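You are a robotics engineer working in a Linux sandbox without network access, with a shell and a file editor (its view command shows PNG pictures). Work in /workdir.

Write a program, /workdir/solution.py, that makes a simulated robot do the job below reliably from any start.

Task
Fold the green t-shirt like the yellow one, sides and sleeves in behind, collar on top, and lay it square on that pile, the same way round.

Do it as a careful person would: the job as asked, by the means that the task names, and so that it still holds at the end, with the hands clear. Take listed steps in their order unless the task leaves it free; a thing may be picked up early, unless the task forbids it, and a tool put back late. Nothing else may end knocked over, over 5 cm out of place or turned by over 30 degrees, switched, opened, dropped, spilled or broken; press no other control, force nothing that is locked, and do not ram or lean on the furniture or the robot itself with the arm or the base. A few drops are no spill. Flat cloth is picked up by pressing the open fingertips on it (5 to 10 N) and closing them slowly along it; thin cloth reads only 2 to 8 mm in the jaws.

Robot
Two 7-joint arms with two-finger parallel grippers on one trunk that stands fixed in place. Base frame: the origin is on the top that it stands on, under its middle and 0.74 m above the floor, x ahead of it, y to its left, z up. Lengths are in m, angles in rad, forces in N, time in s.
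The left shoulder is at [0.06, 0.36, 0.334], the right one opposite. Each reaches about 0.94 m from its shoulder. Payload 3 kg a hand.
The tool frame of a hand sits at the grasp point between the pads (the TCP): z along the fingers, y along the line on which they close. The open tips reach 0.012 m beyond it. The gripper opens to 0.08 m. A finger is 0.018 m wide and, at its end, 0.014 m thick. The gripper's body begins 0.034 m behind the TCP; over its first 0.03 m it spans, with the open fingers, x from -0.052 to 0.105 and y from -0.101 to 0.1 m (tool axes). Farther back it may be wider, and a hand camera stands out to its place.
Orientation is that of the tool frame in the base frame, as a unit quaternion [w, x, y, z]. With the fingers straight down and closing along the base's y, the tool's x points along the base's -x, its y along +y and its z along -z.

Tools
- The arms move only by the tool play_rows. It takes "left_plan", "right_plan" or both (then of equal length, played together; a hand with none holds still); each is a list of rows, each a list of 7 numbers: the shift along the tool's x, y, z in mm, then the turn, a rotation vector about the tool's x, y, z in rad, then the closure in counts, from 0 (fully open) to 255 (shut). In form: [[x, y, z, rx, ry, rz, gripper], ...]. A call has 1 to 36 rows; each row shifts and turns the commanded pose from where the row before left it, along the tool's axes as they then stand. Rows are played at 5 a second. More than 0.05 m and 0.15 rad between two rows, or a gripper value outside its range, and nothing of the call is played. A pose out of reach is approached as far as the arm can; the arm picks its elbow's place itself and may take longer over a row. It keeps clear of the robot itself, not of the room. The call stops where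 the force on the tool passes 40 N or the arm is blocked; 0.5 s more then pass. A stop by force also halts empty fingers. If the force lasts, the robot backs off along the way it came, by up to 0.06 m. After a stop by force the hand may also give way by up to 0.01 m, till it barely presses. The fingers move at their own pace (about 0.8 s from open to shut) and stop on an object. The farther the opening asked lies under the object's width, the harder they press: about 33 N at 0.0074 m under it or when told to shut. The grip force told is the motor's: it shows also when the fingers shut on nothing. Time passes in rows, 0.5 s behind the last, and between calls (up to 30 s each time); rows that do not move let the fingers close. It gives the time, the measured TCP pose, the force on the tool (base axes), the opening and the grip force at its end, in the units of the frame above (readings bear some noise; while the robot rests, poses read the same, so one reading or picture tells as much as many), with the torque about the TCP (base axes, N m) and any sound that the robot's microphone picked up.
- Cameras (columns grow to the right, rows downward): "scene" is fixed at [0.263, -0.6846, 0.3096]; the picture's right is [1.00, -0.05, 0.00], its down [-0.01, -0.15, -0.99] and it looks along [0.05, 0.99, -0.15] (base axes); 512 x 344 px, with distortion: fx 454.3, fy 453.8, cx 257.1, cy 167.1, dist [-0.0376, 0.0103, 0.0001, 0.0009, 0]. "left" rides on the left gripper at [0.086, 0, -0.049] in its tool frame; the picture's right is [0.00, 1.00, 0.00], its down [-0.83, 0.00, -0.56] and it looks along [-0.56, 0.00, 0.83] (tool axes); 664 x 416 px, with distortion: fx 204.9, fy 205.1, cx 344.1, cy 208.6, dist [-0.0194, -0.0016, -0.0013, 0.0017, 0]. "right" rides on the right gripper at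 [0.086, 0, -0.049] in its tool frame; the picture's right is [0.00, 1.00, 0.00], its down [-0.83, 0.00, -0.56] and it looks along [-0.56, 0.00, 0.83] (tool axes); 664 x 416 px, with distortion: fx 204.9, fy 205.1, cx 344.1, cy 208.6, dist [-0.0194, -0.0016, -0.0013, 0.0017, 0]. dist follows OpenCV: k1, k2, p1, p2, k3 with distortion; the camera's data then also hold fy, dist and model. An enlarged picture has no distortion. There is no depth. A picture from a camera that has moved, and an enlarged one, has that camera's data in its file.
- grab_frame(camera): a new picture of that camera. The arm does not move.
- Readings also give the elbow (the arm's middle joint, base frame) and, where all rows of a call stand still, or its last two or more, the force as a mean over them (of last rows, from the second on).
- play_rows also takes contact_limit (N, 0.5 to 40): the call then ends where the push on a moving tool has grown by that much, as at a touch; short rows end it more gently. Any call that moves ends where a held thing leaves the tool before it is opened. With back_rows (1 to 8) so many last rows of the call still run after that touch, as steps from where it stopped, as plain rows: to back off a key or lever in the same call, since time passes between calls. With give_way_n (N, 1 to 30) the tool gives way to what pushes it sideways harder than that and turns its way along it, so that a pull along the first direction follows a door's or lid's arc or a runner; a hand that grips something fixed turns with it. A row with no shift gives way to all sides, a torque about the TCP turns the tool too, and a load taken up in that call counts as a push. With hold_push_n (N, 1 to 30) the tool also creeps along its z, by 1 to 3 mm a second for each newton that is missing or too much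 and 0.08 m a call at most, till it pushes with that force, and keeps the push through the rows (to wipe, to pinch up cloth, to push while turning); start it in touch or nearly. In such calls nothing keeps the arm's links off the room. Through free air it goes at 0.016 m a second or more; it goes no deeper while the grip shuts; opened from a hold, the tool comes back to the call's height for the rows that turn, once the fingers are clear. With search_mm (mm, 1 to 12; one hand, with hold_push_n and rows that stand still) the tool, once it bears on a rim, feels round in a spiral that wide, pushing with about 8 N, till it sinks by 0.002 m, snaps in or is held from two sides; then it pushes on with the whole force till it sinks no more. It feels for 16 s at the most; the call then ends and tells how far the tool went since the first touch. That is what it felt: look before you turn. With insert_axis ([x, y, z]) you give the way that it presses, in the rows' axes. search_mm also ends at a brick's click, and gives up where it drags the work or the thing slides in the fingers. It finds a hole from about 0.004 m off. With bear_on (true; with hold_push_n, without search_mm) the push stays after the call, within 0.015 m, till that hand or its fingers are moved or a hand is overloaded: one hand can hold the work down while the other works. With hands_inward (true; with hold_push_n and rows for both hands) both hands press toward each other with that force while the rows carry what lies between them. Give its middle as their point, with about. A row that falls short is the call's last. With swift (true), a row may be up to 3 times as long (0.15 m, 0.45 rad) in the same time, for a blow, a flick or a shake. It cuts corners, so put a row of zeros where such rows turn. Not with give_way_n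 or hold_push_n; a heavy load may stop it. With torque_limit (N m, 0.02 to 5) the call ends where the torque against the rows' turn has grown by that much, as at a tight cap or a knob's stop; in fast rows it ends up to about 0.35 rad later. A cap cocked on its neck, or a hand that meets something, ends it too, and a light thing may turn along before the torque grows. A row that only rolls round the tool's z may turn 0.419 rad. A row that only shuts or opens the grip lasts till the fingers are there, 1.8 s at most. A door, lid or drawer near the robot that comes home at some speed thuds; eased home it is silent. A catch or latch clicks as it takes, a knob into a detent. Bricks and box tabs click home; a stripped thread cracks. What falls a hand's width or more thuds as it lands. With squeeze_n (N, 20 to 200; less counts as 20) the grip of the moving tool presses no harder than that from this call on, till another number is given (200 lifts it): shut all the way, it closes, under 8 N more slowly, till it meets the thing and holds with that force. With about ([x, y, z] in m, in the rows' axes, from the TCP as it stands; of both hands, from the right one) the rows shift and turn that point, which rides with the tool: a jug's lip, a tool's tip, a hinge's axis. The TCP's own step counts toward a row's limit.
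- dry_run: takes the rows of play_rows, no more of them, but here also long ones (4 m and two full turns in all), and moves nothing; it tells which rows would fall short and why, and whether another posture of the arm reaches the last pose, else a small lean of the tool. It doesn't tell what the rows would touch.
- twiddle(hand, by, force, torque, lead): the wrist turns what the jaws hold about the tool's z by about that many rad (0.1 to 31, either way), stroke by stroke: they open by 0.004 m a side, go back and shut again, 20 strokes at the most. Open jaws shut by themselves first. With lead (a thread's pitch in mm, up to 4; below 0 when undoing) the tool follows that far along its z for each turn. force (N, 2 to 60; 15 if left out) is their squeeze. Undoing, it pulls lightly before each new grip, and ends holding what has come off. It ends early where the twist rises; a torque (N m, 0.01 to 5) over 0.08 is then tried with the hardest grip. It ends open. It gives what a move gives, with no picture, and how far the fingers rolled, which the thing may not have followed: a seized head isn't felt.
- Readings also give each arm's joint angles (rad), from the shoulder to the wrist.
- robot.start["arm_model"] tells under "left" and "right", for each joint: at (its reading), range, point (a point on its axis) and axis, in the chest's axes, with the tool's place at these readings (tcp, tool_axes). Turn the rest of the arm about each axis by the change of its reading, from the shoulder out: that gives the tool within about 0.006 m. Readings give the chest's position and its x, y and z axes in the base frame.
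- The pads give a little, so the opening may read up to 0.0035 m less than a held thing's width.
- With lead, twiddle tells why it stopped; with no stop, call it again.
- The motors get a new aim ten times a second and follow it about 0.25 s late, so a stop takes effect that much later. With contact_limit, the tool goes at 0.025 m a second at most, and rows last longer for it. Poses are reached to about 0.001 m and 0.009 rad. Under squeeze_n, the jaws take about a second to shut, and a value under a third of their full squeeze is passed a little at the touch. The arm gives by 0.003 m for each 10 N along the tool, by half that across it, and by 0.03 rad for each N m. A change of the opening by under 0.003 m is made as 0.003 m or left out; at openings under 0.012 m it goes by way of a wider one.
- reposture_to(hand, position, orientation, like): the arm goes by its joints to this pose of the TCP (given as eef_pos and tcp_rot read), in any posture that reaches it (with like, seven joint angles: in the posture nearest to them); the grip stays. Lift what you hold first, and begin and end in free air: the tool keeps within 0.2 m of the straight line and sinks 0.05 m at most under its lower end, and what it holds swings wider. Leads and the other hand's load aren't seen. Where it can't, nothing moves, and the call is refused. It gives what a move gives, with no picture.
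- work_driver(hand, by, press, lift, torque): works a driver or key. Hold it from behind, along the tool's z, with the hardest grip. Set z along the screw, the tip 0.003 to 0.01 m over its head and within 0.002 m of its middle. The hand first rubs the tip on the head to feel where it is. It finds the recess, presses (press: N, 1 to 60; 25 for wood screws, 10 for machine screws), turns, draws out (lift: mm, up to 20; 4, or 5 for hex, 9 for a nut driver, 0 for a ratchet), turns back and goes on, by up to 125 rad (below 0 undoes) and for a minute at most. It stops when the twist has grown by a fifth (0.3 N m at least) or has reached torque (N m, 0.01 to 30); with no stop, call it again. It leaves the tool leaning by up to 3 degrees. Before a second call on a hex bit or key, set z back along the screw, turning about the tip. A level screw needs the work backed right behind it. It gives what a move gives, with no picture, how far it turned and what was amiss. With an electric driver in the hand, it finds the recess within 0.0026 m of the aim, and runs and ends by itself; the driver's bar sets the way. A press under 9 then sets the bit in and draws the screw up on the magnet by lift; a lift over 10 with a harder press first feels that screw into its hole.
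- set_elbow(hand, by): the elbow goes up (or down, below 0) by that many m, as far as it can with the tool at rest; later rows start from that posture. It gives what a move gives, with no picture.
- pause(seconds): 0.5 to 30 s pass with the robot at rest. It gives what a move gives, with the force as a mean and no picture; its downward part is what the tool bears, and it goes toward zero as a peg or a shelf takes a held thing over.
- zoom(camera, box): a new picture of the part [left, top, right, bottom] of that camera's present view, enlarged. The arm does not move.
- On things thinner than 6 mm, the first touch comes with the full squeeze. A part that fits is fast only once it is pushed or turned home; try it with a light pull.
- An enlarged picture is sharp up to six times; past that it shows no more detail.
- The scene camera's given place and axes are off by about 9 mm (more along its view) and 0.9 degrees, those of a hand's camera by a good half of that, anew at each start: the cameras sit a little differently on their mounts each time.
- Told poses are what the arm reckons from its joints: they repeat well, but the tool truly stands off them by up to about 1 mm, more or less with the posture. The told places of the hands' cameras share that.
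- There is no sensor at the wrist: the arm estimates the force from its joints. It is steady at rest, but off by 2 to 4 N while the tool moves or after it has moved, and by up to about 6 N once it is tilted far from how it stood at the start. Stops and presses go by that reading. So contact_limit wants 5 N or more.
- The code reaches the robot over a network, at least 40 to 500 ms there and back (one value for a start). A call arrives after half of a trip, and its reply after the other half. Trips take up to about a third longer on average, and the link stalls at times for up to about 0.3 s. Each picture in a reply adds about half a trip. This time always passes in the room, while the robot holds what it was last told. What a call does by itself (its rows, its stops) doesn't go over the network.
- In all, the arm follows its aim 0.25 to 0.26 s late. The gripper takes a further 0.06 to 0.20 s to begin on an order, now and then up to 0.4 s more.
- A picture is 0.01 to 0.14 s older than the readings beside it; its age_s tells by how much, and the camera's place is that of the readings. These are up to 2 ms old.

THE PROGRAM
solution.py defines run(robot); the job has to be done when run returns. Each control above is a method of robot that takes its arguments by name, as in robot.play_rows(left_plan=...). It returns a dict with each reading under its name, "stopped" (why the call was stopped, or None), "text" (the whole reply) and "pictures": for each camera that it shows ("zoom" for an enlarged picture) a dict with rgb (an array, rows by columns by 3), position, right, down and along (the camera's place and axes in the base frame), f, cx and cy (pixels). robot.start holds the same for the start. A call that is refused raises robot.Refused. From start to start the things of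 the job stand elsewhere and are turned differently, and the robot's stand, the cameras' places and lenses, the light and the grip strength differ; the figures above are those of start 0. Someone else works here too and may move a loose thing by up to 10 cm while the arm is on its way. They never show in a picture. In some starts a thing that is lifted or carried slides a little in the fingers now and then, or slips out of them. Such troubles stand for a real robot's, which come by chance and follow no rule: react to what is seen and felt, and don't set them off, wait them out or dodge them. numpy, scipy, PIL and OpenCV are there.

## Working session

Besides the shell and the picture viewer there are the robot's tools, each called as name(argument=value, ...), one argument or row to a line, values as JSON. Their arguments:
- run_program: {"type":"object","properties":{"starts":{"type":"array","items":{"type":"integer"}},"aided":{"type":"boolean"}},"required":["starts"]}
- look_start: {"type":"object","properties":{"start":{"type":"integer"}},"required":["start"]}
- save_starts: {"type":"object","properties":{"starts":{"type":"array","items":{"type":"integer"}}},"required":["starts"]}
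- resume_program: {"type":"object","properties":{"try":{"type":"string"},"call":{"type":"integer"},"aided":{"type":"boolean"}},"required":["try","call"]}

Start 0 reads:
time: 0.0
left_eef_pos: [0.5136, 0.2508, 0.2626]
left_tcp_rot: [-0.001, -0.001, 1.0, 0.0]
left_ft_force: [0.0, 0.0, 0.0]
left_moment: [0.0, 0.0, 0.0]
left_grip_width: 0.08
left_grasp_force: 0.2
left_joint angles: [0.136, -0.15, 0.099, 2.433, 0.019, 0.859, 0.223]
left_elbow: [0.093, 0.347, 0.659]
right_eef_pos: [0.5515, -0.0918, 0.2943]
right_tcp_rot: [-0.001, 0.0, 1.0, 0.0]
right_ft_force: [0.0, 0.0, 0.0]
right_moment: [0.0, 0.0, 0.0]
right_grip_width: 0.08
right_grasp_force: 0.1
right_joint angles: [0.414, 0.075, 0.087, 2.077, -0.007, 0.991, 0.504]
right_elbow: [0.1541, -0.3112, 0.643]
chest position: [-0.0, 0.0002, 0.3339]
chest axes: [[1.0, 0.0, 0.0], [0.0, 1.0, 0.0], [0.0, 0.0, 1.0]]
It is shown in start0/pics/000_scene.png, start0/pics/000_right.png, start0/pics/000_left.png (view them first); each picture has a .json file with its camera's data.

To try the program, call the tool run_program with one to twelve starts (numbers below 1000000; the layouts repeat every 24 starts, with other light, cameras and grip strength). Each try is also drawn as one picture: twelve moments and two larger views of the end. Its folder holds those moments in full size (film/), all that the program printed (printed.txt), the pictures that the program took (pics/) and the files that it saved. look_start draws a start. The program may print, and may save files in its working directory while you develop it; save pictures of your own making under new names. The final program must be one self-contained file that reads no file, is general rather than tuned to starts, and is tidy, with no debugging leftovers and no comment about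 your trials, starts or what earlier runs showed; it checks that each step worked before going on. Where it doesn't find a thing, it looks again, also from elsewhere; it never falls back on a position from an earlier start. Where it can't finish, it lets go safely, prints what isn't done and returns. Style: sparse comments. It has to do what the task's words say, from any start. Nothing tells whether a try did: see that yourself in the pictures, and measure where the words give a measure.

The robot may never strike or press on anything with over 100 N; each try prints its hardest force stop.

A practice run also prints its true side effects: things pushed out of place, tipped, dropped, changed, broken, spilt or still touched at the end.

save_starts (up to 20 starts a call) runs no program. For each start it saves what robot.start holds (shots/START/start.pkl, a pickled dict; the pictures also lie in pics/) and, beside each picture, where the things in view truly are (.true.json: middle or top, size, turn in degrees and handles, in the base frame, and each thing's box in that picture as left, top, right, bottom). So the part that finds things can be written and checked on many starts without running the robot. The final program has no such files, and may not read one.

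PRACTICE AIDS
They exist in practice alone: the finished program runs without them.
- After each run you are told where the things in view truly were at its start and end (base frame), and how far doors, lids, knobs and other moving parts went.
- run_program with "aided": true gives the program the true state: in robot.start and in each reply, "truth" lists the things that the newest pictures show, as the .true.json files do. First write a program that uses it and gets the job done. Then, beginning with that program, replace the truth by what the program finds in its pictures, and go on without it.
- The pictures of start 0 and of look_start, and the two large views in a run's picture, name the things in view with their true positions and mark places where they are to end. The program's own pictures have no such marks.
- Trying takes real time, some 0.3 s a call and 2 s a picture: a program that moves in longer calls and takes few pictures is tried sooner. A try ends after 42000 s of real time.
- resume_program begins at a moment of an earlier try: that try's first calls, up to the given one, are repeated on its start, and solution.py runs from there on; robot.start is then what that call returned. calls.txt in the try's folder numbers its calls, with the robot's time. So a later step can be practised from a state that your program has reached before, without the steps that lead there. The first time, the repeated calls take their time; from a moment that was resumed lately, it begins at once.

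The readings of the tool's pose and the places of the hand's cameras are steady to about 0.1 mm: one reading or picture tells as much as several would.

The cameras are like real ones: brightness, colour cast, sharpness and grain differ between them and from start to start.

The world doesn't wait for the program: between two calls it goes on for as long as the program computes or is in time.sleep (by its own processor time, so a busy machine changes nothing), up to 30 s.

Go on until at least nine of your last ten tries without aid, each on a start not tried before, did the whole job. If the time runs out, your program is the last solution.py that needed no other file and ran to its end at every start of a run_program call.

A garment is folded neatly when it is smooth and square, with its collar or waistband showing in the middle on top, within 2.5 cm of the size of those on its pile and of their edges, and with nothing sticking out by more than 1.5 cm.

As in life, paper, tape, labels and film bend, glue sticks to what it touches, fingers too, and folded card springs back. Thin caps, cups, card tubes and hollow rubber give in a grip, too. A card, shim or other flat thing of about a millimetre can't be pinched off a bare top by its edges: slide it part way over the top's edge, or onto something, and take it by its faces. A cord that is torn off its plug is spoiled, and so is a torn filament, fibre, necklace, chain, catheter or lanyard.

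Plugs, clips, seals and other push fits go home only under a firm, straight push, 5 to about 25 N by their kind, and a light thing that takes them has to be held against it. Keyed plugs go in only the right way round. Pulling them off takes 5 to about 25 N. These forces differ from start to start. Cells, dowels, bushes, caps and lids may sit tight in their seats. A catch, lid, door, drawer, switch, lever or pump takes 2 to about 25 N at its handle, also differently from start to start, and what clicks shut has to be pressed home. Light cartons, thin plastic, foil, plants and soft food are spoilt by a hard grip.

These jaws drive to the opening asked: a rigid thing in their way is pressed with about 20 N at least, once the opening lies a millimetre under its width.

```bash
cd /workdir; ls -laR . | head -50; cat start0/pics/*.json; nproc; free -g; python3 -V; pip list 2>/dev/null
```

```text
.:
total 16
drwxr-xr-x  4 agent agent 4096 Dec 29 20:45 .
drwxr-xr-x 22 root  root  4096 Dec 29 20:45 ..
drwxr-xr-x  2 agent agent 4096 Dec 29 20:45 pics
drwxr-xr-x  3 agent agent 4096 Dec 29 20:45 start0

./pics:
total 8
drwxr-xr-x 2 agent agent 4096 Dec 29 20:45 .
drwxr-xr-x 4 agent agent 4096 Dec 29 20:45 ..

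./start0:
total 12
drwxr-xr-x 3 agent agent 4096 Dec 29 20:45 .
drwxr-xr-x 4 agent agent 4096 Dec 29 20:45 ..
drwxr-xr-x 2 agent agent 4096 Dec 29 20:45 pics

./start0/pics:
total 840
drwxr-xr-x 2 agent agent   4096 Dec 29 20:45 .
drwxr-xr-x 3 agent agent   4096 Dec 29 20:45 ..
-rw-r--r-- 1 agent agent    275 Jan  1  1970 000_left.json
-rw-r--r-- 1 agent agent 334553 Jan  1  1970 000_left.png
-rw-r--r-- 1 agent agent    277 Jan  1  1970 000_right.json
-rw-r--r-- 1 agent agent 266015 Jan  1  1970 000_right.png
-rw-r--r-- 1 agent agent    276 Jan  1  1970 000_scene.json
-rw-r--r-- 1 agent agent 236272 Jan  1  1970 000_scene.png
{"position": [0.4279, 0.2508, 0.3122], "right": [-0.0034, 1.0, -0.0005], "down": [0.8281, 0.003, 0.5607], "along": [0.5606, 0.0015, -0.8281], "f": 204.9, "cx": 344.1, "cy": 208.6, "fy": 205.1, "dist": [-0.0194, -0.0016, -0.0013, 0.0017, 0], "model": "radial", "age_s": 0.041}{"position": [0.4659, -0.0915, 0.3433], "right": [-0.0017, 1.0, -0.0008], "down": [0.8277, 0.0019, 0.5611], "along": [0.5611, 0.0003, -0.8277], "f": 204.9, "cx": 344.1, "cy": 208.6, "fy": 205.1, "dist": [-0.0194, -0.0016, -0.0013, 0.0017, 0], "model": "radial", "age_s": 0.035}{"position": [0.263, -0.6846, 0.3096], "right": [0.9988, -0.0498, 0.0], "down": [-0.0075, -0.1513, -0.9885], "along": [0.0493, 0.9872, -0.1515], "f": 454.3, "cx": 257.1, "cy": 167.1, "fy": 453.8, "dist": [-0.0376, 0.0103, 0.0001, 0.0009, 0], "model": "radial", "age_s": 0.108}2
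               total        used        free      shared  buff/cache   available
Mem:               3           0           3           0           0           3
Swap:              0           0           0
Python 3.13.15
```

View /workdir/start0/pics/000_scene.png

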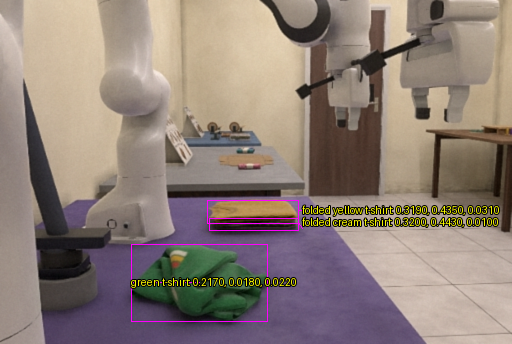

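View /workdir/start0/pics/000_right.png

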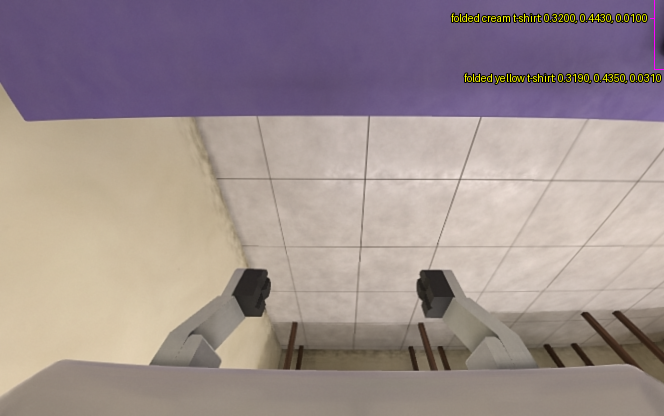

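View /workdir/start0/pics/000_left.png

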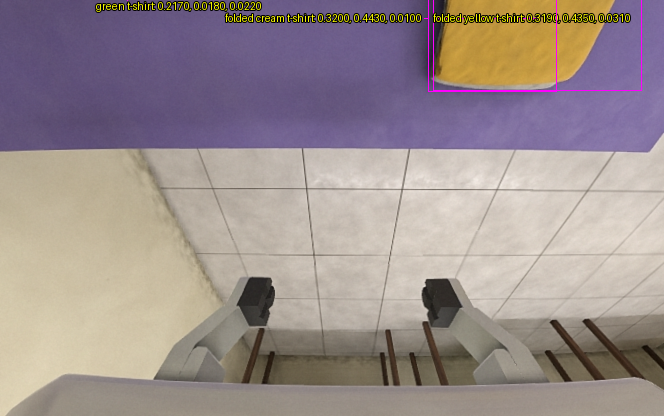

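save_starts(
  starts=[0,1,2,3,4,5,6,7,8,9,10,11,12,13,14,15,16,17,18,19],
)

```text
shots/0: start.pkl, pics/000_scene.true.json, pics/000_right.true.json, pics/000_left.true.json
shots/1: start.pkl, pics/000_scene.true.json, pics/000_right.true.json, pics/000_left.true.json
shots/2: start.pkl, pics/000_scene.true.json, pics/000_right.true.json, pics/000_left.true.json
shots/3: start.pkl, pics/000_scene.true.json, pics/000_right.true.json, pics/000_left.true.json
shots/4: start.pkl, pics/000_scene.true.json, pics/000_right.true.json, pics/000_left.true.json
shots/5: start.pkl, pics/000_scene.true.json, pics/000_right.true.json, pics/000_left.true.json
shots/6: start.pkl, pics/000_scene.true.json, pics/000_right.true.json, pics/000_left.true.json
shots/7: start.pkl, pics/000_scene.true.json, pics/000_right.true.json, pics/000_left.true.json
shots/8: start.pkl, pics/000_scene.true.json, pics/000_right.true.json, pics/000_left.true.json
shots/9: start.pkl, pics/000_scene.true.json, pics/000_right.true.json, pics/000_left.true.json
shots/10: start.pkl, pics/000_scene.true.json, pics/000_right.true.json, pics/000_left.true.json
shots/11: start.pkl, pics/000_scene.true.json, pics/000_right.true.json, pics/000_left.true.json
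shots/12: start.pkl, pics/000_scene.true.json, pics/000_right.true.json, pics/000_left.true.json
shots/13: start.pkl, pics/000_scene.true.json, pics/000_right.true.json, pics/000_left.true.json
shots/14: start.pkl, pics/000_scene.true.json, pics/000_right.true.json, pics/000_left.true.json
shots/15: start.pkl, pics/000_scene.true.json, pics/000_right.true.json, pics/000_left.true.json
shots/16: start.pkl, pics/000_scene.true.json, pics/000_right.true.json, pics/000_left.true.json
shots/17: start.pkl, pics/000_scene.true.json, pics/000_right.true.json, pics/000_left.true.json
shots/18: start.pkl, pics/000_scene.true.json, pics/000_right.true.json, pics/000_left.true.json
shots/19: start.pkl, pics/000_scene.true.json, pics/000_right.true.json, pics/000_left.true.json
```

look_start(
  start=1,
)

```text
time: 0.0
left_eef_pos: [0.5565, 0.3698, 0.3385]
left_tcp_rot: [0.0, 0.0, 1.0, 0.0]
left_ft_force: [0.0, 0.0, 0.0]
left_moment: [0.0, 0.0, 0.0]
left_grip_width: 0.08
left_grasp_force: 0.0
left_joint angles: [-0.019, -0.155, 0.0, 2.231, 0.0, 1.066, -0.019]
left_elbow: [0.0931, 0.3612, 0.6589]
right_eef_pos: [0.6278, -0.1921, 0.2906]
right_tcp_rot: [0.001, 0.0, 1.0, 0.0]
right_ft_force: [0.0, 0.0, 0.0]
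right_moment: [0.0, 0.0, 0.0]
right_grip_width: 0.08
right_grasp_force: 0.1
right_joint angles: [0.185, 0.171, 0.108, 1.962, -0.023, 1.009, 0.302]
right_elbow: [0.1899, -0.327, 0.6319]
chest position: [-0.0003, -0.0, 0.3341]
chest axes: [[1.0, 0.0, 0.0], [0.0, 1.0, 0.0], [0.0, 0.0, 1.0]]
pictures: runs/002_start1/pics/000_scene.png, runs/002_start1/pics/000_right.png, runs/002_start1/pics/000_left.png
```

save_starts(
  starts=[20,21,22,23],
)

```text
shots/20: start.pkl, pics/000_scene.true.json, pics/000_right.true.json, pics/000_left.true.json
shots/21: start.pkl, pics/000_scene.true.json, pics/000_right.true.json, pics/000_left.true.json
shots/22: start.pkl, pics/000_scene.true.json, pics/000_right.true.json, pics/000_left.true.json
shots/23: start.pkl, pics/000_scene.true.json, pics/000_right.true.json, pics/000_left.true.json
```

```bash
cd /workdir; cat shots/0/pics/000_scene.true.json; echo; cat shots/1/pics/000_scene.true.json; python3 -c "
import pickle
d=pickle.load(open('shots/0/start.pkl','rb'))
for k,v in d.items():
    if k=='pictures':
        for c,p in v.items(): print(c,{kk:(vv if kk!='rgb' else vv.shape) for kk,vv in p.items()})
    else: print(k,v)
"; python3 -c "
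import sys,pkgutil
print(sorted(m.name for m in pkgutil.iter_modules() if 'site-packages' in str(getattr(m.module_finder,'path',''))))
import numpy,scipy,cv2;print(numpy.__version__,scipy.__version__,cv2.__version__)"; which gcc g++ cc clang
```

```text
{"time_s": 0.0, "things": [{"name": "green t-shirt", "centre": [0.217, 0.018, 0.022], "corners": [[0.109, -0.01, 0.011], [0.269, -0.1, 0.005], [0.328, 0.033, 0.015], [0.216, 0.113, 0.017]], "top_z": 0.065, "own_corners": [[0.268, 0.04, 0.003], [0.212, 0.013, 0.002], [0.185, 0.081, 0.001], [0.258, -0.098, 0.002]], "lies_open": 0.22, "neck": [0.17, -0.016, 0.002], "box": [131, 244, 267, 321]}, {"name": "folded yellow t-shirt", "centre": [0.319, 0.435, 0.031], "size": [0.189, 0.229, 0.021], "yaw": 91.0, "tilt": 0, "foot_top_z": [0.021, 0.042], "box": [207, 200, 298, 223]}, {"name": "folded cream t-shirt", "centre": [0.32, 0.443, 0.01], "size": [0.189, 0.229, 0.021], "yaw": 89.0, "tilt": 0, "foot_top_z": [-0.002, 0.022], "box": [209, 218, 298, 230]}]}
{"time_s": 0.0, "things": [{"name": "green t-shirt", "centre": [0.287, 0.081, 0.022], "corners": [[0.177, 0.065, 0.011], [0.326, -0.041, 0.005], [0.399, 0.084, 0.015], [0.296, 0.176, 0.017]], "top_z": 0.065, "own_corners": [[0.34, 0.098, 0.003], [0.282, 0.076, 0.002], [0.262, 0.147, 0.001], [0.315, -0.038, 0.002]], "lies_open": 0.22, "neck": [0.236, 0.053, 0.002], "box": [226, 216, 302, 261]}, {"name": "folded yellow t-shirt", "centre": [0.319, 0.435, 0.031], "size": [0.189, 0.229, 0.021], "yaw": 91.0, "tilt": 0, "foot_top_z": [0.021, 0.042], "box": [363, 234, 435, 286]}, {"name": "folded cream t-shirt", "centre": [0.32, 0.443, 0.01], "size": [0.189, 0.229, 0.021], "yaw": 89.0, "tilt": 0, "foot_top_z": [-0.002, 0.022], "box": [364, 252, 435, 296]}]}stopped None
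text time: 0.0
left_eef_pos: [0.5136, 0.2508, 0.2626]
left_tcp_rot: [-0.001, -0.001, 1.0, 0.0]
left_ft_force: [0.0, 0.0, 0.0]
left_moment: [0.0, 0.0, 0.0]
left_grip_width: 0.08
left_grasp_force: 0.2
left_joint angles: [0.136, -0.15, 0.099, 2.433, 0.019, 0.859, 0.223]
left_elbow: [0.093, 0.347, 0.659]
right_eef_pos: [0.5515, -0.0918, 0.2943]
right_tcp_rot: [-0.001, 0.0, 1.0, 0.0]
right_ft_force: [0.0, 0.0, 0.0]
right_moment: [0.0, 0.0, 0.0]
right_grip_width: 0.08
right_grasp_force: 0.1
right_joint angles: [0.414, 0.075, 0.087, 2.077, -0.007, 0.991, 0.504]
right_elbow: [0.1541, -0.3112, 0.643]
chest position: [-0.0, 0.0002, 0.3339]
chest axes: [[1.0, 0.0, 0.0], [0.0, 1.0, 0.0], [0.0, 0.0, 1.0]]
time 0.0
left_eef_pos [0.5136, 0.2508, 0.2626]
left_tcp_rot [-0.001, -0.001, 1.0, 0.0]
left_ft_force [0.0, 0.0, 0.0]
left_moment [0.0, 0.0, 0.0]
left_grip_width 0.08
left_grasp_force 0.2
left_joint angles [0.136, -0.15, 0.099, 2.433, 0.019, 0.859, 0.223]
left_elbow [0.093, 0.347, 0.659]
right_eef_pos [0.5515, -0.0918, 0.2943]
right_tcp_rot [-0.001, 0.0, 1.0, 0.0]
right_ft_force [0.0, 0.0, 0.0]
right_moment [0.0, 0.0, 0.0]
right_grip_width 0.08
right_grasp_force 0.1
right_joint angles [0.414, 0.075, 0.087, 2.077, -0.007, 0.991, 0.504]
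right_elbow [0.1541, -0.3112, 0.643]
chest position [-0.0, 0.0002, 0.3339]
chest axes [[1.0, 0.0, 0.0], [0.0, 1.0, 0.0], [0.0, 0.0, 1.0]]
scene {'position': array([ 0.263 , -0.6846,  0.3096]), 'right': array([ 0.9988, -0.0498,  0.    ]), 'down': array([-0.0075, -0.1513, -0.9885]), 'along': array([ 0.0493,  0.9872, -0.1515]), 'f': 454.3, 'cx': 257.1, 'cy': 167.1, 'fy': 453.8, 'dist': array([-0.0376,  0.0103,  0.0001,  0.0009,  0.    ]), 'model': 'radial', 'age_s': 0.108, 'rgb': (344, 512, 3)}
right {'position': array([ 0.4659, -0.0915,  0.3433]), 'right': array([-1.7e-03,  1.0e+00, -8.0e-04]), 'down': array([0.8277, 0.0019, 0.5611]), 'along': array([ 5.611e-01,  3.000e-04, -8.277e-01]), 'f': 204.9, 'cx': 344.1, 'cy': 208.6, 'fy': 205.1, 'dist': array([-0.0194, -0.0016, -0.0013,  0.0017,  0.    ]), 'model': 'radial', 'age_s': 0.035, 'rgb': (416, 664, 3)}
left {'position': array([0.4279, 0.2508, 0.3122]), 'right': array([-3.4e-03,  1.0e+00, -5.0e-04]), 'down': array([0.8281, 0.003 , 0.5607]), 'along': array([ 0.5606,  0.0015, -0.8281]), 'f': 204.9, 'cx': 344.1, 'cy': 208.6, 'fy': 205.1, 'dist': array([-0.0194, -0.0016, -0.0013,  0.0017,  0.    ]), 'model': 'radial', 'age_s': 0.041, 'rgb': (416, 664, 3)}
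arm_model {'left': {'at': [0.13648, -0.1494, 0.09879, 2.43299, 0.01955, 0.8594, 0.22305], 'range': [[-2.86234, 2.86234], [-1.72788, 1.72788], [-2.86234, 2.86234], [0.10472, 3.03687], [-2.86234, 2.86234], [-0.57596, 3.12414], [-3.64774, 2.07694]], 'point': [[0.06, 0.36, 0.0], [0.06, 0.36, 0.0], [0.0134, 0.3664, 0.3125], [0.0927, 0.3473, 0.3247], [0.4283, 0.2701, 0.1358], [0.4283, 0.2701, 0.1358], [0.514, 0.2508, 0.0286]], 'axis': [[0.0, 0.0, -1.0], [0.1361, 0.9907, 0.0], [0.1474, -0.0202, -0.9889], [0.232, 0.9726, 0.0147], [-0.7377, 0.1661, 0.6544], [0.2196, 0.9756, -0.0001], [0.002, -0.0003, 1.0]], 'slides': [False, False, False, False, False, False, False], 'tcp': [0.5138, 0.2508, -0.0714], 'tool_axes': [[-1.0, -0.0016, 0.002], [-0.0016, 1.0, 0.0003], [-0.002, 0.0003, -1.0]]}, 'right': {'at': [0.41329, 0.0747, 0.08762, 2.07712, -0.00733, 0.991, 0.50457], 'range': [[-2.86234, 2.86234], [-1.72788, 1.72788], [-2.86234, 2.86234], [0.10472, 3.03687], [-2.86234, 2.86234], [-0.57596, 3.12414], [-3.64774, 2.07694]], 'point': [[0.06, -0.36, 0.0], [0.06, -0.36, 0.0], [0.0816, -0.3505, 0.3152], [0.1538, -0.311, 0.309], [0.4747, -0.1344, 0.1673], [0.4747, -0.1344, 0.1673], [0.5516, -0.0919, 0.0602]], 'axis': [[0.0, 0.0, 1.0], [-0.4016, 0.9158, 0.0], [0.0684, 0.03, 0.9972], [-0.48, 0.8773, 0.0065], [0.7317, 0.4044, -0.5487], [-0.4835, 0.8753, 0.0003], [-0.001, -0.0002, -1.0]], 'slides': [False, False, False, False, False, False, False], 'tcp': [0.5515, -0.0919, -0.0398], 'tool_axes': [[-1.0, -0.0001, 0.001], [-0.0001, 1.0, -0.0002], [-0.001, -0.0002, -1.0]]}}
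['OpenGL', 'PIL', 'absl', 'etils', 'fsspec', 'glfw', 'importlib_resources', 'mujoco', 'numpy', 'scipy', 'typing_extensions', 'zipp']
2.3.5 1.16.1 4.12.0which: no gcc in (/usr/local/sbin:/usr/local/bin:/usr/sbin:/usr/bin:/sbin:/bin)
which: no g++ in (/usr/local/sbin:/usr/local/bin:/usr/sbin:/usr/bin:/sbin:/bin)
which: no cc in (/usr/local/sbin:/usr/local/bin:/usr/sbin:/usr/bin:/sbin:/bin)
which: no clang in (/usr/local/sbin:/usr/local/bin:/usr/sbin:/usr/bin:/sbin:/bin)
```

```bash
cd /workdir; mkdir -p tmp; cat > tmp/sheet.py <<'E'
import pickle,json,numpy as np,cv2
ims=[]
for s in range(24):
    d=pickle.load(open(f'shots/{s}/start.pkl','rb'))
    t=json.load(open(f'shots/{s}/pics/000_scene.true.json'))
    print(s,d['pictures']['scene']['position'],d['pictures']['scene']['along'],d['left_eef_pos'],d['right_eef_pos'], d['arm_model']['left']['point'][0], d['chest position'])
    for th in t['things']:
        print('    ',{k:v for k,v in th.items() if k not in('box','corners','tilt')})
    im=d['pictures']['scene']['rgb'][:,:,::-1].copy()
    cv2.putText(im,str(s),(5,25),0,1,(0,0,255),2)
    ims.append(im)
for k in range(2):
    cv2.imwrite(f'tmp/sheet{k}.png',np.vstack([np.hstack(ims[k*12+r*3:k*12+r*3+3]) for r in range(4)]))
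E
python3 tmp/sheet.py
```

```text
0 [ 0.263  -0.6846  0.3096] [ 0.0493  0.9872 -0.1515] [0.5136, 0.2508, 0.2626] [0.5515, -0.0918, 0.2943] [0.06, 0.36, 0.0] [-0.0, 0.0002, 0.3339]
     {'name': 'green t-shirt', 'centre': [0.217, 0.018, 0.022], 'top_z': 0.065, 'own_corners': [[0.268, 0.04, 0.003], [0.212, 0.013, 0.002], [0.185, 0.081, 0.001], [0.258, -0.098, 0.002]], 'lies_open': 0.22, 'neck': [0.17, -0.016, 0.002]}
     {'name': 'folded yellow t-shirt', 'centre': [0.319, 0.435, 0.031], 'size': [0.189, 0.229, 0.021], 'yaw': 91.0, 'foot_top_z': [0.021, 0.042]}
     {'name': 'folded cream t-shirt', 'centre': [0.32, 0.443, 0.01], 'size': [0.189, 0.229, 0.021], 'yaw': 89.0, 'foot_top_z': [-0.002, 0.022]}
1 [1.4016 0.3332 0.6914] [-0.8893 -0.2525 -0.3813] [0.5565, 0.3698, 0.3385] [0.6278, -0.1921, 0.2906] [0.06, 0.36, 0.0] [-0.0003, -0.0, 0.3341]
     {'name': 'green t-shirt', 'centre': [0.287, 0.081, 0.022], 'top_z': 0.065, 'own_corners': [[0.34, 0.098, 0.003], [0.282, 0.076, 0.002], [0.262, 0.147, 0.001], [0.315, -0.038, 0.002]], 'lies_open': 0.22, 'neck': [0.236, 0.053, 0.002]}
     {'name': 'folded yellow t-shirt', 'centre': [0.319, 0.435, 0.031], 'size': [0.189, 0.229, 0.021], 'yaw': 91.0, 'foot_top_z': [0.021, 0.042]}
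     {'name': 'folded cream t-shirt', 'centre': [0.32, 0.443, 0.01], 'size': [0.189, 0.229, 0.021], 'yaw': 89.0, 'foot_top_z': [-0.002, 0.022]}
2 [1.1236 0.2452 0.4287] [-0.9226 -0.286  -0.2588] [0.5321, 0.3084, 0.3493] [0.6516, -0.1664, 0.2757] [0.06, 0.36, 0.0] [-0.0, 0.0001, 0.334]
     {'name': 'green t-shirt', 'centre': [0.321, 0.067, 0.022], 'top_z': 0.065, 'own_corners': [[0.362, 0.105, 0.003], [0.319, 0.06, 0.002], [0.271, 0.116, 0.001], [0.398, -0.029, 0.002]], 'lies_open': 0.22, 'neck': [0.288, 0.02, 0.002]}
     {'name': 'folded yellow t-shirt', 'centre': [0.319, 0.435, 0.031], 'size': [0.189, 0.229, 0.021], 'yaw': 91.0, 'foot_top_z': [0.021, 0.042]}
     {'name': 'folded cream t-shirt', 'centre': [0.32, 0.443, 0.01], 'size': [0.189, 0.229, 0.021], 'yaw': 89.0, 'foot_top_z': [-0.002, 0.022]}
3 [1.0366 0.1565 0.4018] [-0.9625 -0.1227 -0.2417] [0.4498, 0.3323, 0.3153] [0.5221, -0.1605, 0.2721] [0.06, 0.36, 0.0] [0.0, 0.0, 0.3339]
     {'name': 'green t-shirt', 'centre': [0.267, -0.006, 0.022], 'top_z': 0.065, 'own_corners': [[0.321, 0.008, 0.003], [0.262, -0.01, 0.002], [0.247, 0.061, 0.001], [0.289, -0.127, 0.001]], 'lies_open': 0.22, 'neck': [0.216, -0.031, 0.002]}
     {'name': 'folded yellow t-shirt', 'centre': [0.319, 0.435, 0.031], 'size': [0.189, 0.229, 0.021], 'yaw': 91.0, 'foot_top_z': [0.021, 0.042]}
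     {'name': 'folded cream t-shirt', 'centre': [0.32, 0.443, 0.01], 'size': [0.189, 0.229, 0.021], 'yaw': 89.0, 'foot_top_z': [-0.002, 0.022]}
4 [1.178  0.1355 0.4365] [-0.9634 -0.1065 -0.2462] [0.5563, 0.3312, 0.329] [0.6813, -0.1556, 0.3112] [0.06, 0.36, 0.0] [0.0001, 0.0, 0.3339]
     {'name': 'green t-shirt', 'centre': [0.274, 0.058, 0.022], 'top_z': 0.065, 'own_corners': [[0.329, 0.066, 0.003], [0.269, 0.054, 0.002], [0.26, 0.127, 0.001], [0.284, -0.064, 0.002]], 'lies_open': 0.22, 'neck': [0.22, 0.038, 0.002]}
     {'name': 'folded yellow t-shirt', 'centre': [0.319, 0.435, 0.031], 'size': [0.189, 0.229, 0.021], 'yaw': 91.0, 'foot_top_z': [0.021, 0.042]}
     {'name': 'folded cream t-shirt', 'centre': [0.32, 0.443, 0.01], 'size': [0.189, 0.229, 0.021], 'yaw': 89.0, 'foot_top_z': [-0.002, 0.022]}
5 [ 0.8211 -0.5613  0.4554] [-0.5518  0.7817 -0.2905] [0.5921, 0.3234, 0.2669] [0.671, -0.1466, 0.2673] [0.06, 0.36, 0.0] [0.0001, 0.0001, 0.334]
     {'name': 'green t-shirt', 'centre': [0.297, 0.069, 0.022], 'top_z': 0.065, 'own_corners': [[0.344, 0.099, 0.003], [0.294, 0.063, 0.002], [0.256, 0.126, 0.001], [0.356, -0.039, 0.002]], 'lies_open': 0.22, 'neck': [0.256, 0.028, 0.002]}
     {'name': 'folded yellow t-shirt', 'centre': [0.319, 0.435, 0.031], 'size': [0.189, 0.229, 0.021], 'yaw': 91.0, 'foot_top_z': [0.021, 0.042]}
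     {'name': 'folded cream t-shirt', 'centre': [0.32, 0.443, 0.01], 'size': [0.189, 0.229, 0.021], 'yaw': 89.0, 'foot_top_z': [-0.002, 0.022]}
6 [ 1.110e+00 -9.000e-04  3.661e-01] [-0.9659  0.1729 -0.1929] [0.5117, 0.375, 0.2953] [0.5888, -0.11, 0.3347] [0.06, 0.36, 0.0] [-0.0001, -0.0002, 0.334]
     {'name': 'green t-shirt', 'centre': [0.277, 0.017, 0.022], 'top_z': 0.065, 'own_corners': [[0.32, 0.053, 0.003], [0.274, 0.011, 0.002], [0.23, 0.069, 0.001], [0.348, -0.083, 0.002]], 'lies_open': 0.22, 'neck': [0.241, -0.028, 0.002]}
     {'name': 'folded yellow t-shirt', 'centre': [0.319, 0.435, 0.031], 'size': [0.189, 0.229, 0.021], 'yaw': 91.0, 'foot_top_z': [0.021, 0.042]}
     {'name': 'folded cream t-shirt', 'centre': [0.32, 0.443, 0.01], 'size': [0.189, 0.229, 0.021], 'yaw': 89.0, 'foot_top_z': [-0.002, 0.022]}
7 [1.076  0.4185 0.4868] [-0.9242 -0.2292 -0.3056] [0.4099, 0.5323, 0.3169] [0.5839, 0.0311, 0.2703] [0.06, 0.36, 0.0] [-0.0, -0.0, 0.3338]
     {'name': 'green t-shirt', 'centre': [0.251, 0.119, 0.022], 'top_z': 0.065, 'own_corners': [[0.301, 0.144, 0.003], [0.247, 0.113, 0.002], [0.216, 0.18, 0.001], [0.299, 0.006, 0.002]], 'lies_open': 0.22, 'neck': [0.206, 0.083, 0.002]}
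     {'name': 'folded yellow t-shirt', 'centre': [0.319, 0.535, 0.031], 'size': [0.189, 0.229, 0.021], 'yaw': 91.0, 'foot_top_z': [0.021, 0.042]}
     {'name': 'folded cream t-shirt', 'centre': [0.319, 0.544, 0.01], 'size': [0.189, 0.229, 0.021], 'yaw': 89.0, 'foot_top_z': [-0.002, 0.022]}
8 [ 0.8661 -0.491   0.4749] [-0.6052  0.7277 -0.3228] [0.5571, 0.405, 0.2884] [0.6677, -0.1151, 0.3099] [0.06, 0.36, 0.0] [0.0001, -0.0, 0.334]
     {'name': 'green t-shirt', 'centre': [0.313, 0.056, 0.022], 'top_z': 0.065, 'own_corners': [[0.368, 0.061, 0.003], [0.307, 0.052, 0.002], [0.303, 0.126, 0.001], [0.315, -0.067, 0.002]], 'lies_open': 0.22, 'neck': [0.258, 0.039, 0.002]}
     {'name': 'folded yellow t-shirt', 'centre': [0.319, 0.435, 0.031], 'size': [0.189, 0.229, 0.021], 'yaw': 91.0, 'foot_top_z': [0.021, 0.042]}
     {'name': 'folded cream t-shirt', 'centre': [0.32, 0.443, 0.01], 'size': [0.189, 0.229, 0.021], 'yaw': 89.0, 'foot_top_z': [-0.002, 0.022]}
9 [1.0904 0.0218 0.3889] [-0.9562 -0.2062 -0.2079] [0.5838, 0.0884, 0.3359] [0.4438, -0.3777, 0.3065] [0.06, 0.36, 0.0] [0.0, -0.0001, 0.3341]
     {'name': 'green t-shirt', 'centre': [0.22, -0.069, 0.022], 'top_z': 0.065, 'own_corners': [[0.264, -0.035, 0.003], [0.217, -0.076, 0.002], [0.174, -0.016, 0.001], [0.288, -0.172, 0.002]], 'lies_open': 0.22, 'neck': [0.183, -0.114, 0.002]}
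10 [1.1654 0.197  0.452 ] [-0.9513 -0.1597 -0.2637] [0.5443, 0.3874, 0.3428] [0.6589, -0.183, 0.2619] [0.06, 0.36, 0.0] [-0.0001, 0.0, 0.3341]
     {'name': 'green t-shirt', 'centre': [0.273, 0.108, 0.022], 'top_z': 0.065, 'own_corners': [[0.319, 0.139, 0.003], [0.269, 0.101, 0.002], [0.23, 0.164, 0.001], [0.335, 0.002, 0.002]], 'lies_open': 0.22, 'neck': [0.233, 0.066, 0.002]}
     {'name': 'folded yellow t-shirt', 'centre': [0.319, 0.435, 0.031], 'size': [0.189, 0.229, 0.021], 'yaw': 91.0, 'foot_top_z': [0.021, 0.042]}
     {'name': 'folded cream t-shirt', 'centre': [0.32, 0.443, 0.01], 'size': [0.189, 0.229, 0.021], 'yaw': 89.0, 'foot_top_z': [-0.002, 0.022]}
11 [ 1.0436 -0.4768  0.5058] [-0.823   0.4574 -0.3367] [0.6291, 0.0726, 0.2628] [0.4973, -0.4296, 0.3099] [0.06, 0.36, 0.0] [0.0001, 0.0, 0.3342]
     {'name': 'green t-shirt', 'centre': [0.323, -0.104, 0.022], 'top_z': 0.065, 'own_corners': [[0.376, -0.086, 0.003], [0.319, -0.11, 0.002], [0.296, -0.04, 0.001], [0.356, -0.223, 0.001]], 'lies_open': 0.22, 'neck': [0.274, -0.135, 0.002]}
12 [1.1682 0.1288 0.348 ] [-0.9659 -0.2003 -0.164 ] [0.4743, 0.2342, 0.354] [0.6535, -0.1937, 0.3588] [0.06, 0.36, 0.0] [-0.0, -0.0001, 0.3341]
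     {'name': 'green t-shirt', 'centre': [0.288, 0.069, 0.022], 'top_z': 0.065, 'own_corners': [[0.337, 0.095, 0.003], [0.284, 0.063, 0.002], [0.252, 0.13, 0.001], [0.337, -0.044, 0.002]], 'lies_open': 0.22, 'neck': [0.244, 0.032, 0.002]}
     {'name': 'folded yellow t-shirt', 'centre': [0.319, 0.435, 0.031], 'size': [0.189, 0.229, 0.021], 'yaw': 91.0, 'foot_top_z': [0.021, 0.042]}
     {'name': 'folded cream t-shirt', 'centre': [0.32, 0.443, 0.01], 'size': [0.189, 0.229, 0.021], 'yaw': 89.0, 'foot_top_z': [-0.002, 0.022]}
13 [1.1303 0.0452 0.3204] [-0.9723 -0.1897 -0.1367] [0.6446, 0.0985, 0.2908] [0.4694, -0.3087, 0.2888] [0.06, 0.36, 0.0] [0.0, -0.0, 0.334]
     {'name': 'green t-shirt', 'centre': [0.276, -0.068, 0.022], 'top_z': 0.065, 'own_corners': [[0.316, -0.03, 0.003], [0.274, -0.075, 0.002], [0.225, -0.02, 0.001], [0.355, -0.162, 0.002]], 'lies_open': 0.22, 'neck': [0.244, -0.116, 0.002]}
14 [ 1.1034 -0.1056  0.5395] [-0.8951  0.2534 -0.3669] [0.49, 0.3376, 0.3179] [0.6709, -0.1542, 0.2886] [0.06, 0.36, 0.0] [-0.0001, -0.0, 0.3339]
     {'name': 'green t-shirt', 'centre': [0.294, 0.079, 0.022], 'top_z': 0.065, 'own_corners': [[0.341, 0.108, 0.003], [0.291, 0.073, 0.002], [0.253, 0.136, 0.001], [0.352, -0.03, 0.002]], 'lies_open': 0.22, 'neck': [0.253, 0.038, 0.002]}
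     {'name': 'folded yellow t-shirt', 'centre': [0.319, 0.435, 0.031], 'size': [0.189, 0.229, 0.021], 'yaw': 91.0, 'foot_top_z': [0.021, 0.042]}
     {'name': 'folded cream t-shirt', 'centre': [0.32, 0.443, 0.01], 'size': [0.189, 0.229, 0.021], 'yaw': 89.0, 'foot_top_z': [-0.002, 0.022]}
15 [ 0.6598 -0.5562  0.4254] [-0.4901  0.8248 -0.282 ] [0.4803, 0.3129, 0.3026] [0.5242, -0.1442, 0.2523] [0.06, 0.36, 0.0] [-0.0, -0.0001, 0.334]
     {'name': 'green t-shirt', 'centre': [0.253, 0.066, 0.022], 'top_z': 0.065, 'own_corners': [[0.306, 0.082, 0.003], [0.248, 0.061, 0.002], [0.229, 0.132, 0.001], [0.28, -0.054, 0.002]], 'lies_open': 0.22, 'neck': [0.202, 0.038, 0.002]}
     {'name': 'folded yellow t-shirt', 'centre': [0.319, 0.435, 0.031], 'size': [0.189, 0.229, 0.021], 'yaw': 91.0, 'foot_top_z': [0.021, 0.042]}
     {'name': 'folded cream t-shirt', 'centre': [0.32, 0.443, 0.01], 'size': [0.189, 0.229, 0.021], 'yaw': 89.0, 'foot_top_z': [-0.002, 0.022]}
16 [1.0025 0.2029 0.4741] [-0.9321 -0.1713 -0.319 ] [0.5559, 0.2984, 0.2577] [0.537, -0.0859, 0.3004] [0.06, 0.36, 0.0] [-0.0001, -0.0001, 0.334]
     {'name': 'green t-shirt', 'centre': [0.217, 0.079, 0.022], 'top_z': 0.065, 'own_corners': [[0.268, 0.101, 0.003], [0.212, 0.074, 0.002], [0.186, 0.142, 0.001], [0.257, -0.037, 0.002]], 'lies_open': 0.22, 'neck': [0.17, 0.046, 0.002]}
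     {'name': 'folded yellow t-shirt', 'centre': [0.319, 0.435, 0.031], 'size': [0.189, 0.229, 0.021], 'yaw': 91.0, 'foot_top_z': [0.021, 0.042]}
     {'name': 'folded cream t-shirt', 'centre': [0.32, 0.443, 0.01], 'size': [0.189, 0.229, 0.021], 'yaw': 89.0, 'foot_top_z': [-0.002, 0.022]}
17 [ 1.0703 -0.3243  0.4408] [-0.9151  0.3063 -0.2622] [0.6119, 0.0736, 0.2823] [0.4854, -0.3603, 0.3397] [0.06, 0.36, 0.0] [0.0001, 0.0001, 0.3341]
     {'name': 'green t-shirt', 'centre': [0.254, -0.037, 0.022], 'top_z': 0.065, 'own_corners': [[0.31, -0.034, 0.003], [0.248, -0.041, 0.002], [0.247, 0.033, 0.001], [0.253, -0.16, 0.002]], 'lies_open': 0.22, 'neck': [0.199, -0.052, 0.002]}
18 [1.091  0.148  0.4648] [-0.9537 -0.0551 -0.2957] [0.5515, 0.383, 0.2652] [0.584, -0.1427, 0.2948] [0.06, 0.36, 0.0] [0.0001, -0.0, 0.334]
     {'name': 'green t-shirt', 'centre': [0.27, -0.004, 0.022], 'top_z': 0.065, 'own_corners': [[0.326, -0.003, 0.003], [0.264, -0.008, 0.002], [0.265, 0.066, 0.001], [0.265, -0.127, 0.002]], 'lies_open': 0.22, 'neck': [0.214, -0.018, 0.002]}
     {'name': 'folded yellow t-shirt', 'centre': [0.319, 0.435, 0.031], 'size': [0.189, 0.229, 0.021], 'yaw': 91.0, 'foot_top_z': [0.021, 0.042]}
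     {'name': 'folded cream t-shirt', 'centre': [0.32, 0.443, 0.01], 'size': [0.189, 0.229, 0.021], 'yaw': 89.0, 'foot_top_z': [-0.002, 0.022]}
19 [ 0.6856 -0.5102  0.4619] [-0.5132  0.7947 -0.3242] [0.5103, 0.2904, 0.3262] [0.5402, -0.095, 0.297] [0.06, 0.36, 0.0] [-0.0002, 0.0002, 0.3338]
     {'name': 'green t-shirt', 'centre': [0.198, 0.065, 0.022], 'top_z': 0.065, 'own_corners': [[0.253, 0.066, 0.003], [0.191, 0.061, 0.002], [0.192, 0.135, 0.001], [0.192, -0.058, 0.002]], 'lies_open': 0.22, 'neck': [0.141, 0.051, 0.002]}
     {'name': 'folded yellow t-shirt', 'centre': [0.319, 0.435, 0.031], 'size': [0.189, 0.229, 0.021], 'yaw': 91.0, 'foot_top_z': [0.021, 0.042]}
     {'name': 'folded cream t-shirt', 'centre': [0.32, 0.443, 0.01], 'size': [0.189, 0.229, 0.021], 'yaw': 89.0, 'foot_top_z': [-0.002, 0.022]}
20 [1.1041 0.0359 0.3612] [-0.9822  0.0138 -0.1874] [0.4726, 0.3001, 0.2803] [0.5686, -0.1673, 0.3479] [0.06, 0.36, 0.0] [0.0002, 0.0001, 0.334]
     {'name': 'green t-shirt', 'centre': [0.28, 0.074, 0.022], 'top_z': 0.065, 'own_corners': [[0.317, 0.116, 0.003], [0.279, 0.067, 0.002], [0.225, 0.117, 0.001], [0.367, -0.013, 0.002]], 'lies_open': 0.22, 'neck': [0.253, 0.023, 0.002]}
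     {'name': 'folded yellow t-shirt', 'centre': [0.319, 0.435, 0.031], 'size': [0.189, 0.229, 0.021], 'yaw': 91.0, 'foot_top_z': [0.021, 0.042]}
     {'name': 'folded cream t-shirt', 'centre': [0.32, 0.443, 0.01], 'size': [0.189, 0.229, 0.021], 'yaw': 89.0, 'foot_top_z': [-0.002, 0.022]}
21 [ 1.0888 -0.3681  0.4956] [-0.8263  0.4668 -0.3152] [0.6753, 0.1845, 0.2773] [0.4593, -0.3103, 0.2564] [0.06, 0.36, 0.0] [0.0001, 0.0, 0.3339]
     {'name': 'green t-shirt', 'centre': [0.26, -0.08, 0.022], 'top_z': 0.065, 'own_corners': [[0.31, -0.055, 0.003], [0.256, -0.086, 0.002], [0.226, -0.018, 0.001], [0.307, -0.194, 0.002]], 'lies_open': 0.22, 'neck': [0.215, -0.116, 0.002]}
22 [ 0.2983 -0.6978  0.4478] [ 0.0329  0.9549 -0.295 ] [0.5453, 0.3898, 0.2706] [0.5685, -0.1764, 0.2832] [0.06, 0.36, 0.0] [-0.0001, -0.0, 0.3341]
     {'name': 'green t-shirt', 'centre': [0.281, 0.091, 0.022], 'top_z': 0.065, 'own_corners': [[0.335, 0.105, 0.003], [0.276, 0.086, 0.002], [0.26, 0.158, 0.001], [0.303, -0.03, 0.002]], 'lies_open': 0.22, 'neck': [0.23, 0.065, 0.002]}
     {'name': 'folded yellow t-shirt', 'centre': [0.319, 0.435, 0.031], 'size': [0.189, 0.229, 0.021], 'yaw': 91.0, 'foot_top_z': [0.021, 0.042]}
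     {'name': 'folded cream t-shirt', 'centre': [0.32, 0.443, 0.01], 'size': [0.189, 0.229, 0.021], 'yaw': 89.0, 'foot_top_z': [-0.002, 0.022]}
23 [ 0.8261 -0.4551  0.3505] [-0.6716  0.7178 -0.1838] [0.4888, 0.2731, 0.2677] [0.5362, -0.0837, 0.3603] [0.06, 0.36, 0.0] [-0.0, 0.0, 0.334]
     {'name': 'green t-shirt', 'centre': [0.231, 0.056, 0.022], 'top_z': 0.065, 'own_corners': [[0.278, 0.086, 0.003], [0.228, 0.05, 0.002], [0.19, 0.113, 0.001], [0.291, -0.052, 0.002]], 'lies_open': 0.21, 'neck': [0.19, 0.015, 0.002]}
     {'name': 'folded yellow t-shirt', 'centre': [0.319, 0.435, 0.031], 'size': [0.189, 0.229, 0.021], 'yaw': 91.0, 'foot_top_z': [0.021, 0.042]}
     {'name': 'folded cream t-shirt', 'centre': [0.32, 0.443, 0.01], 'size': [0.189, 0.229, 0.021], 'yaw': 89.0, 'foot_top_z': [-0.002, 0.022]}
```

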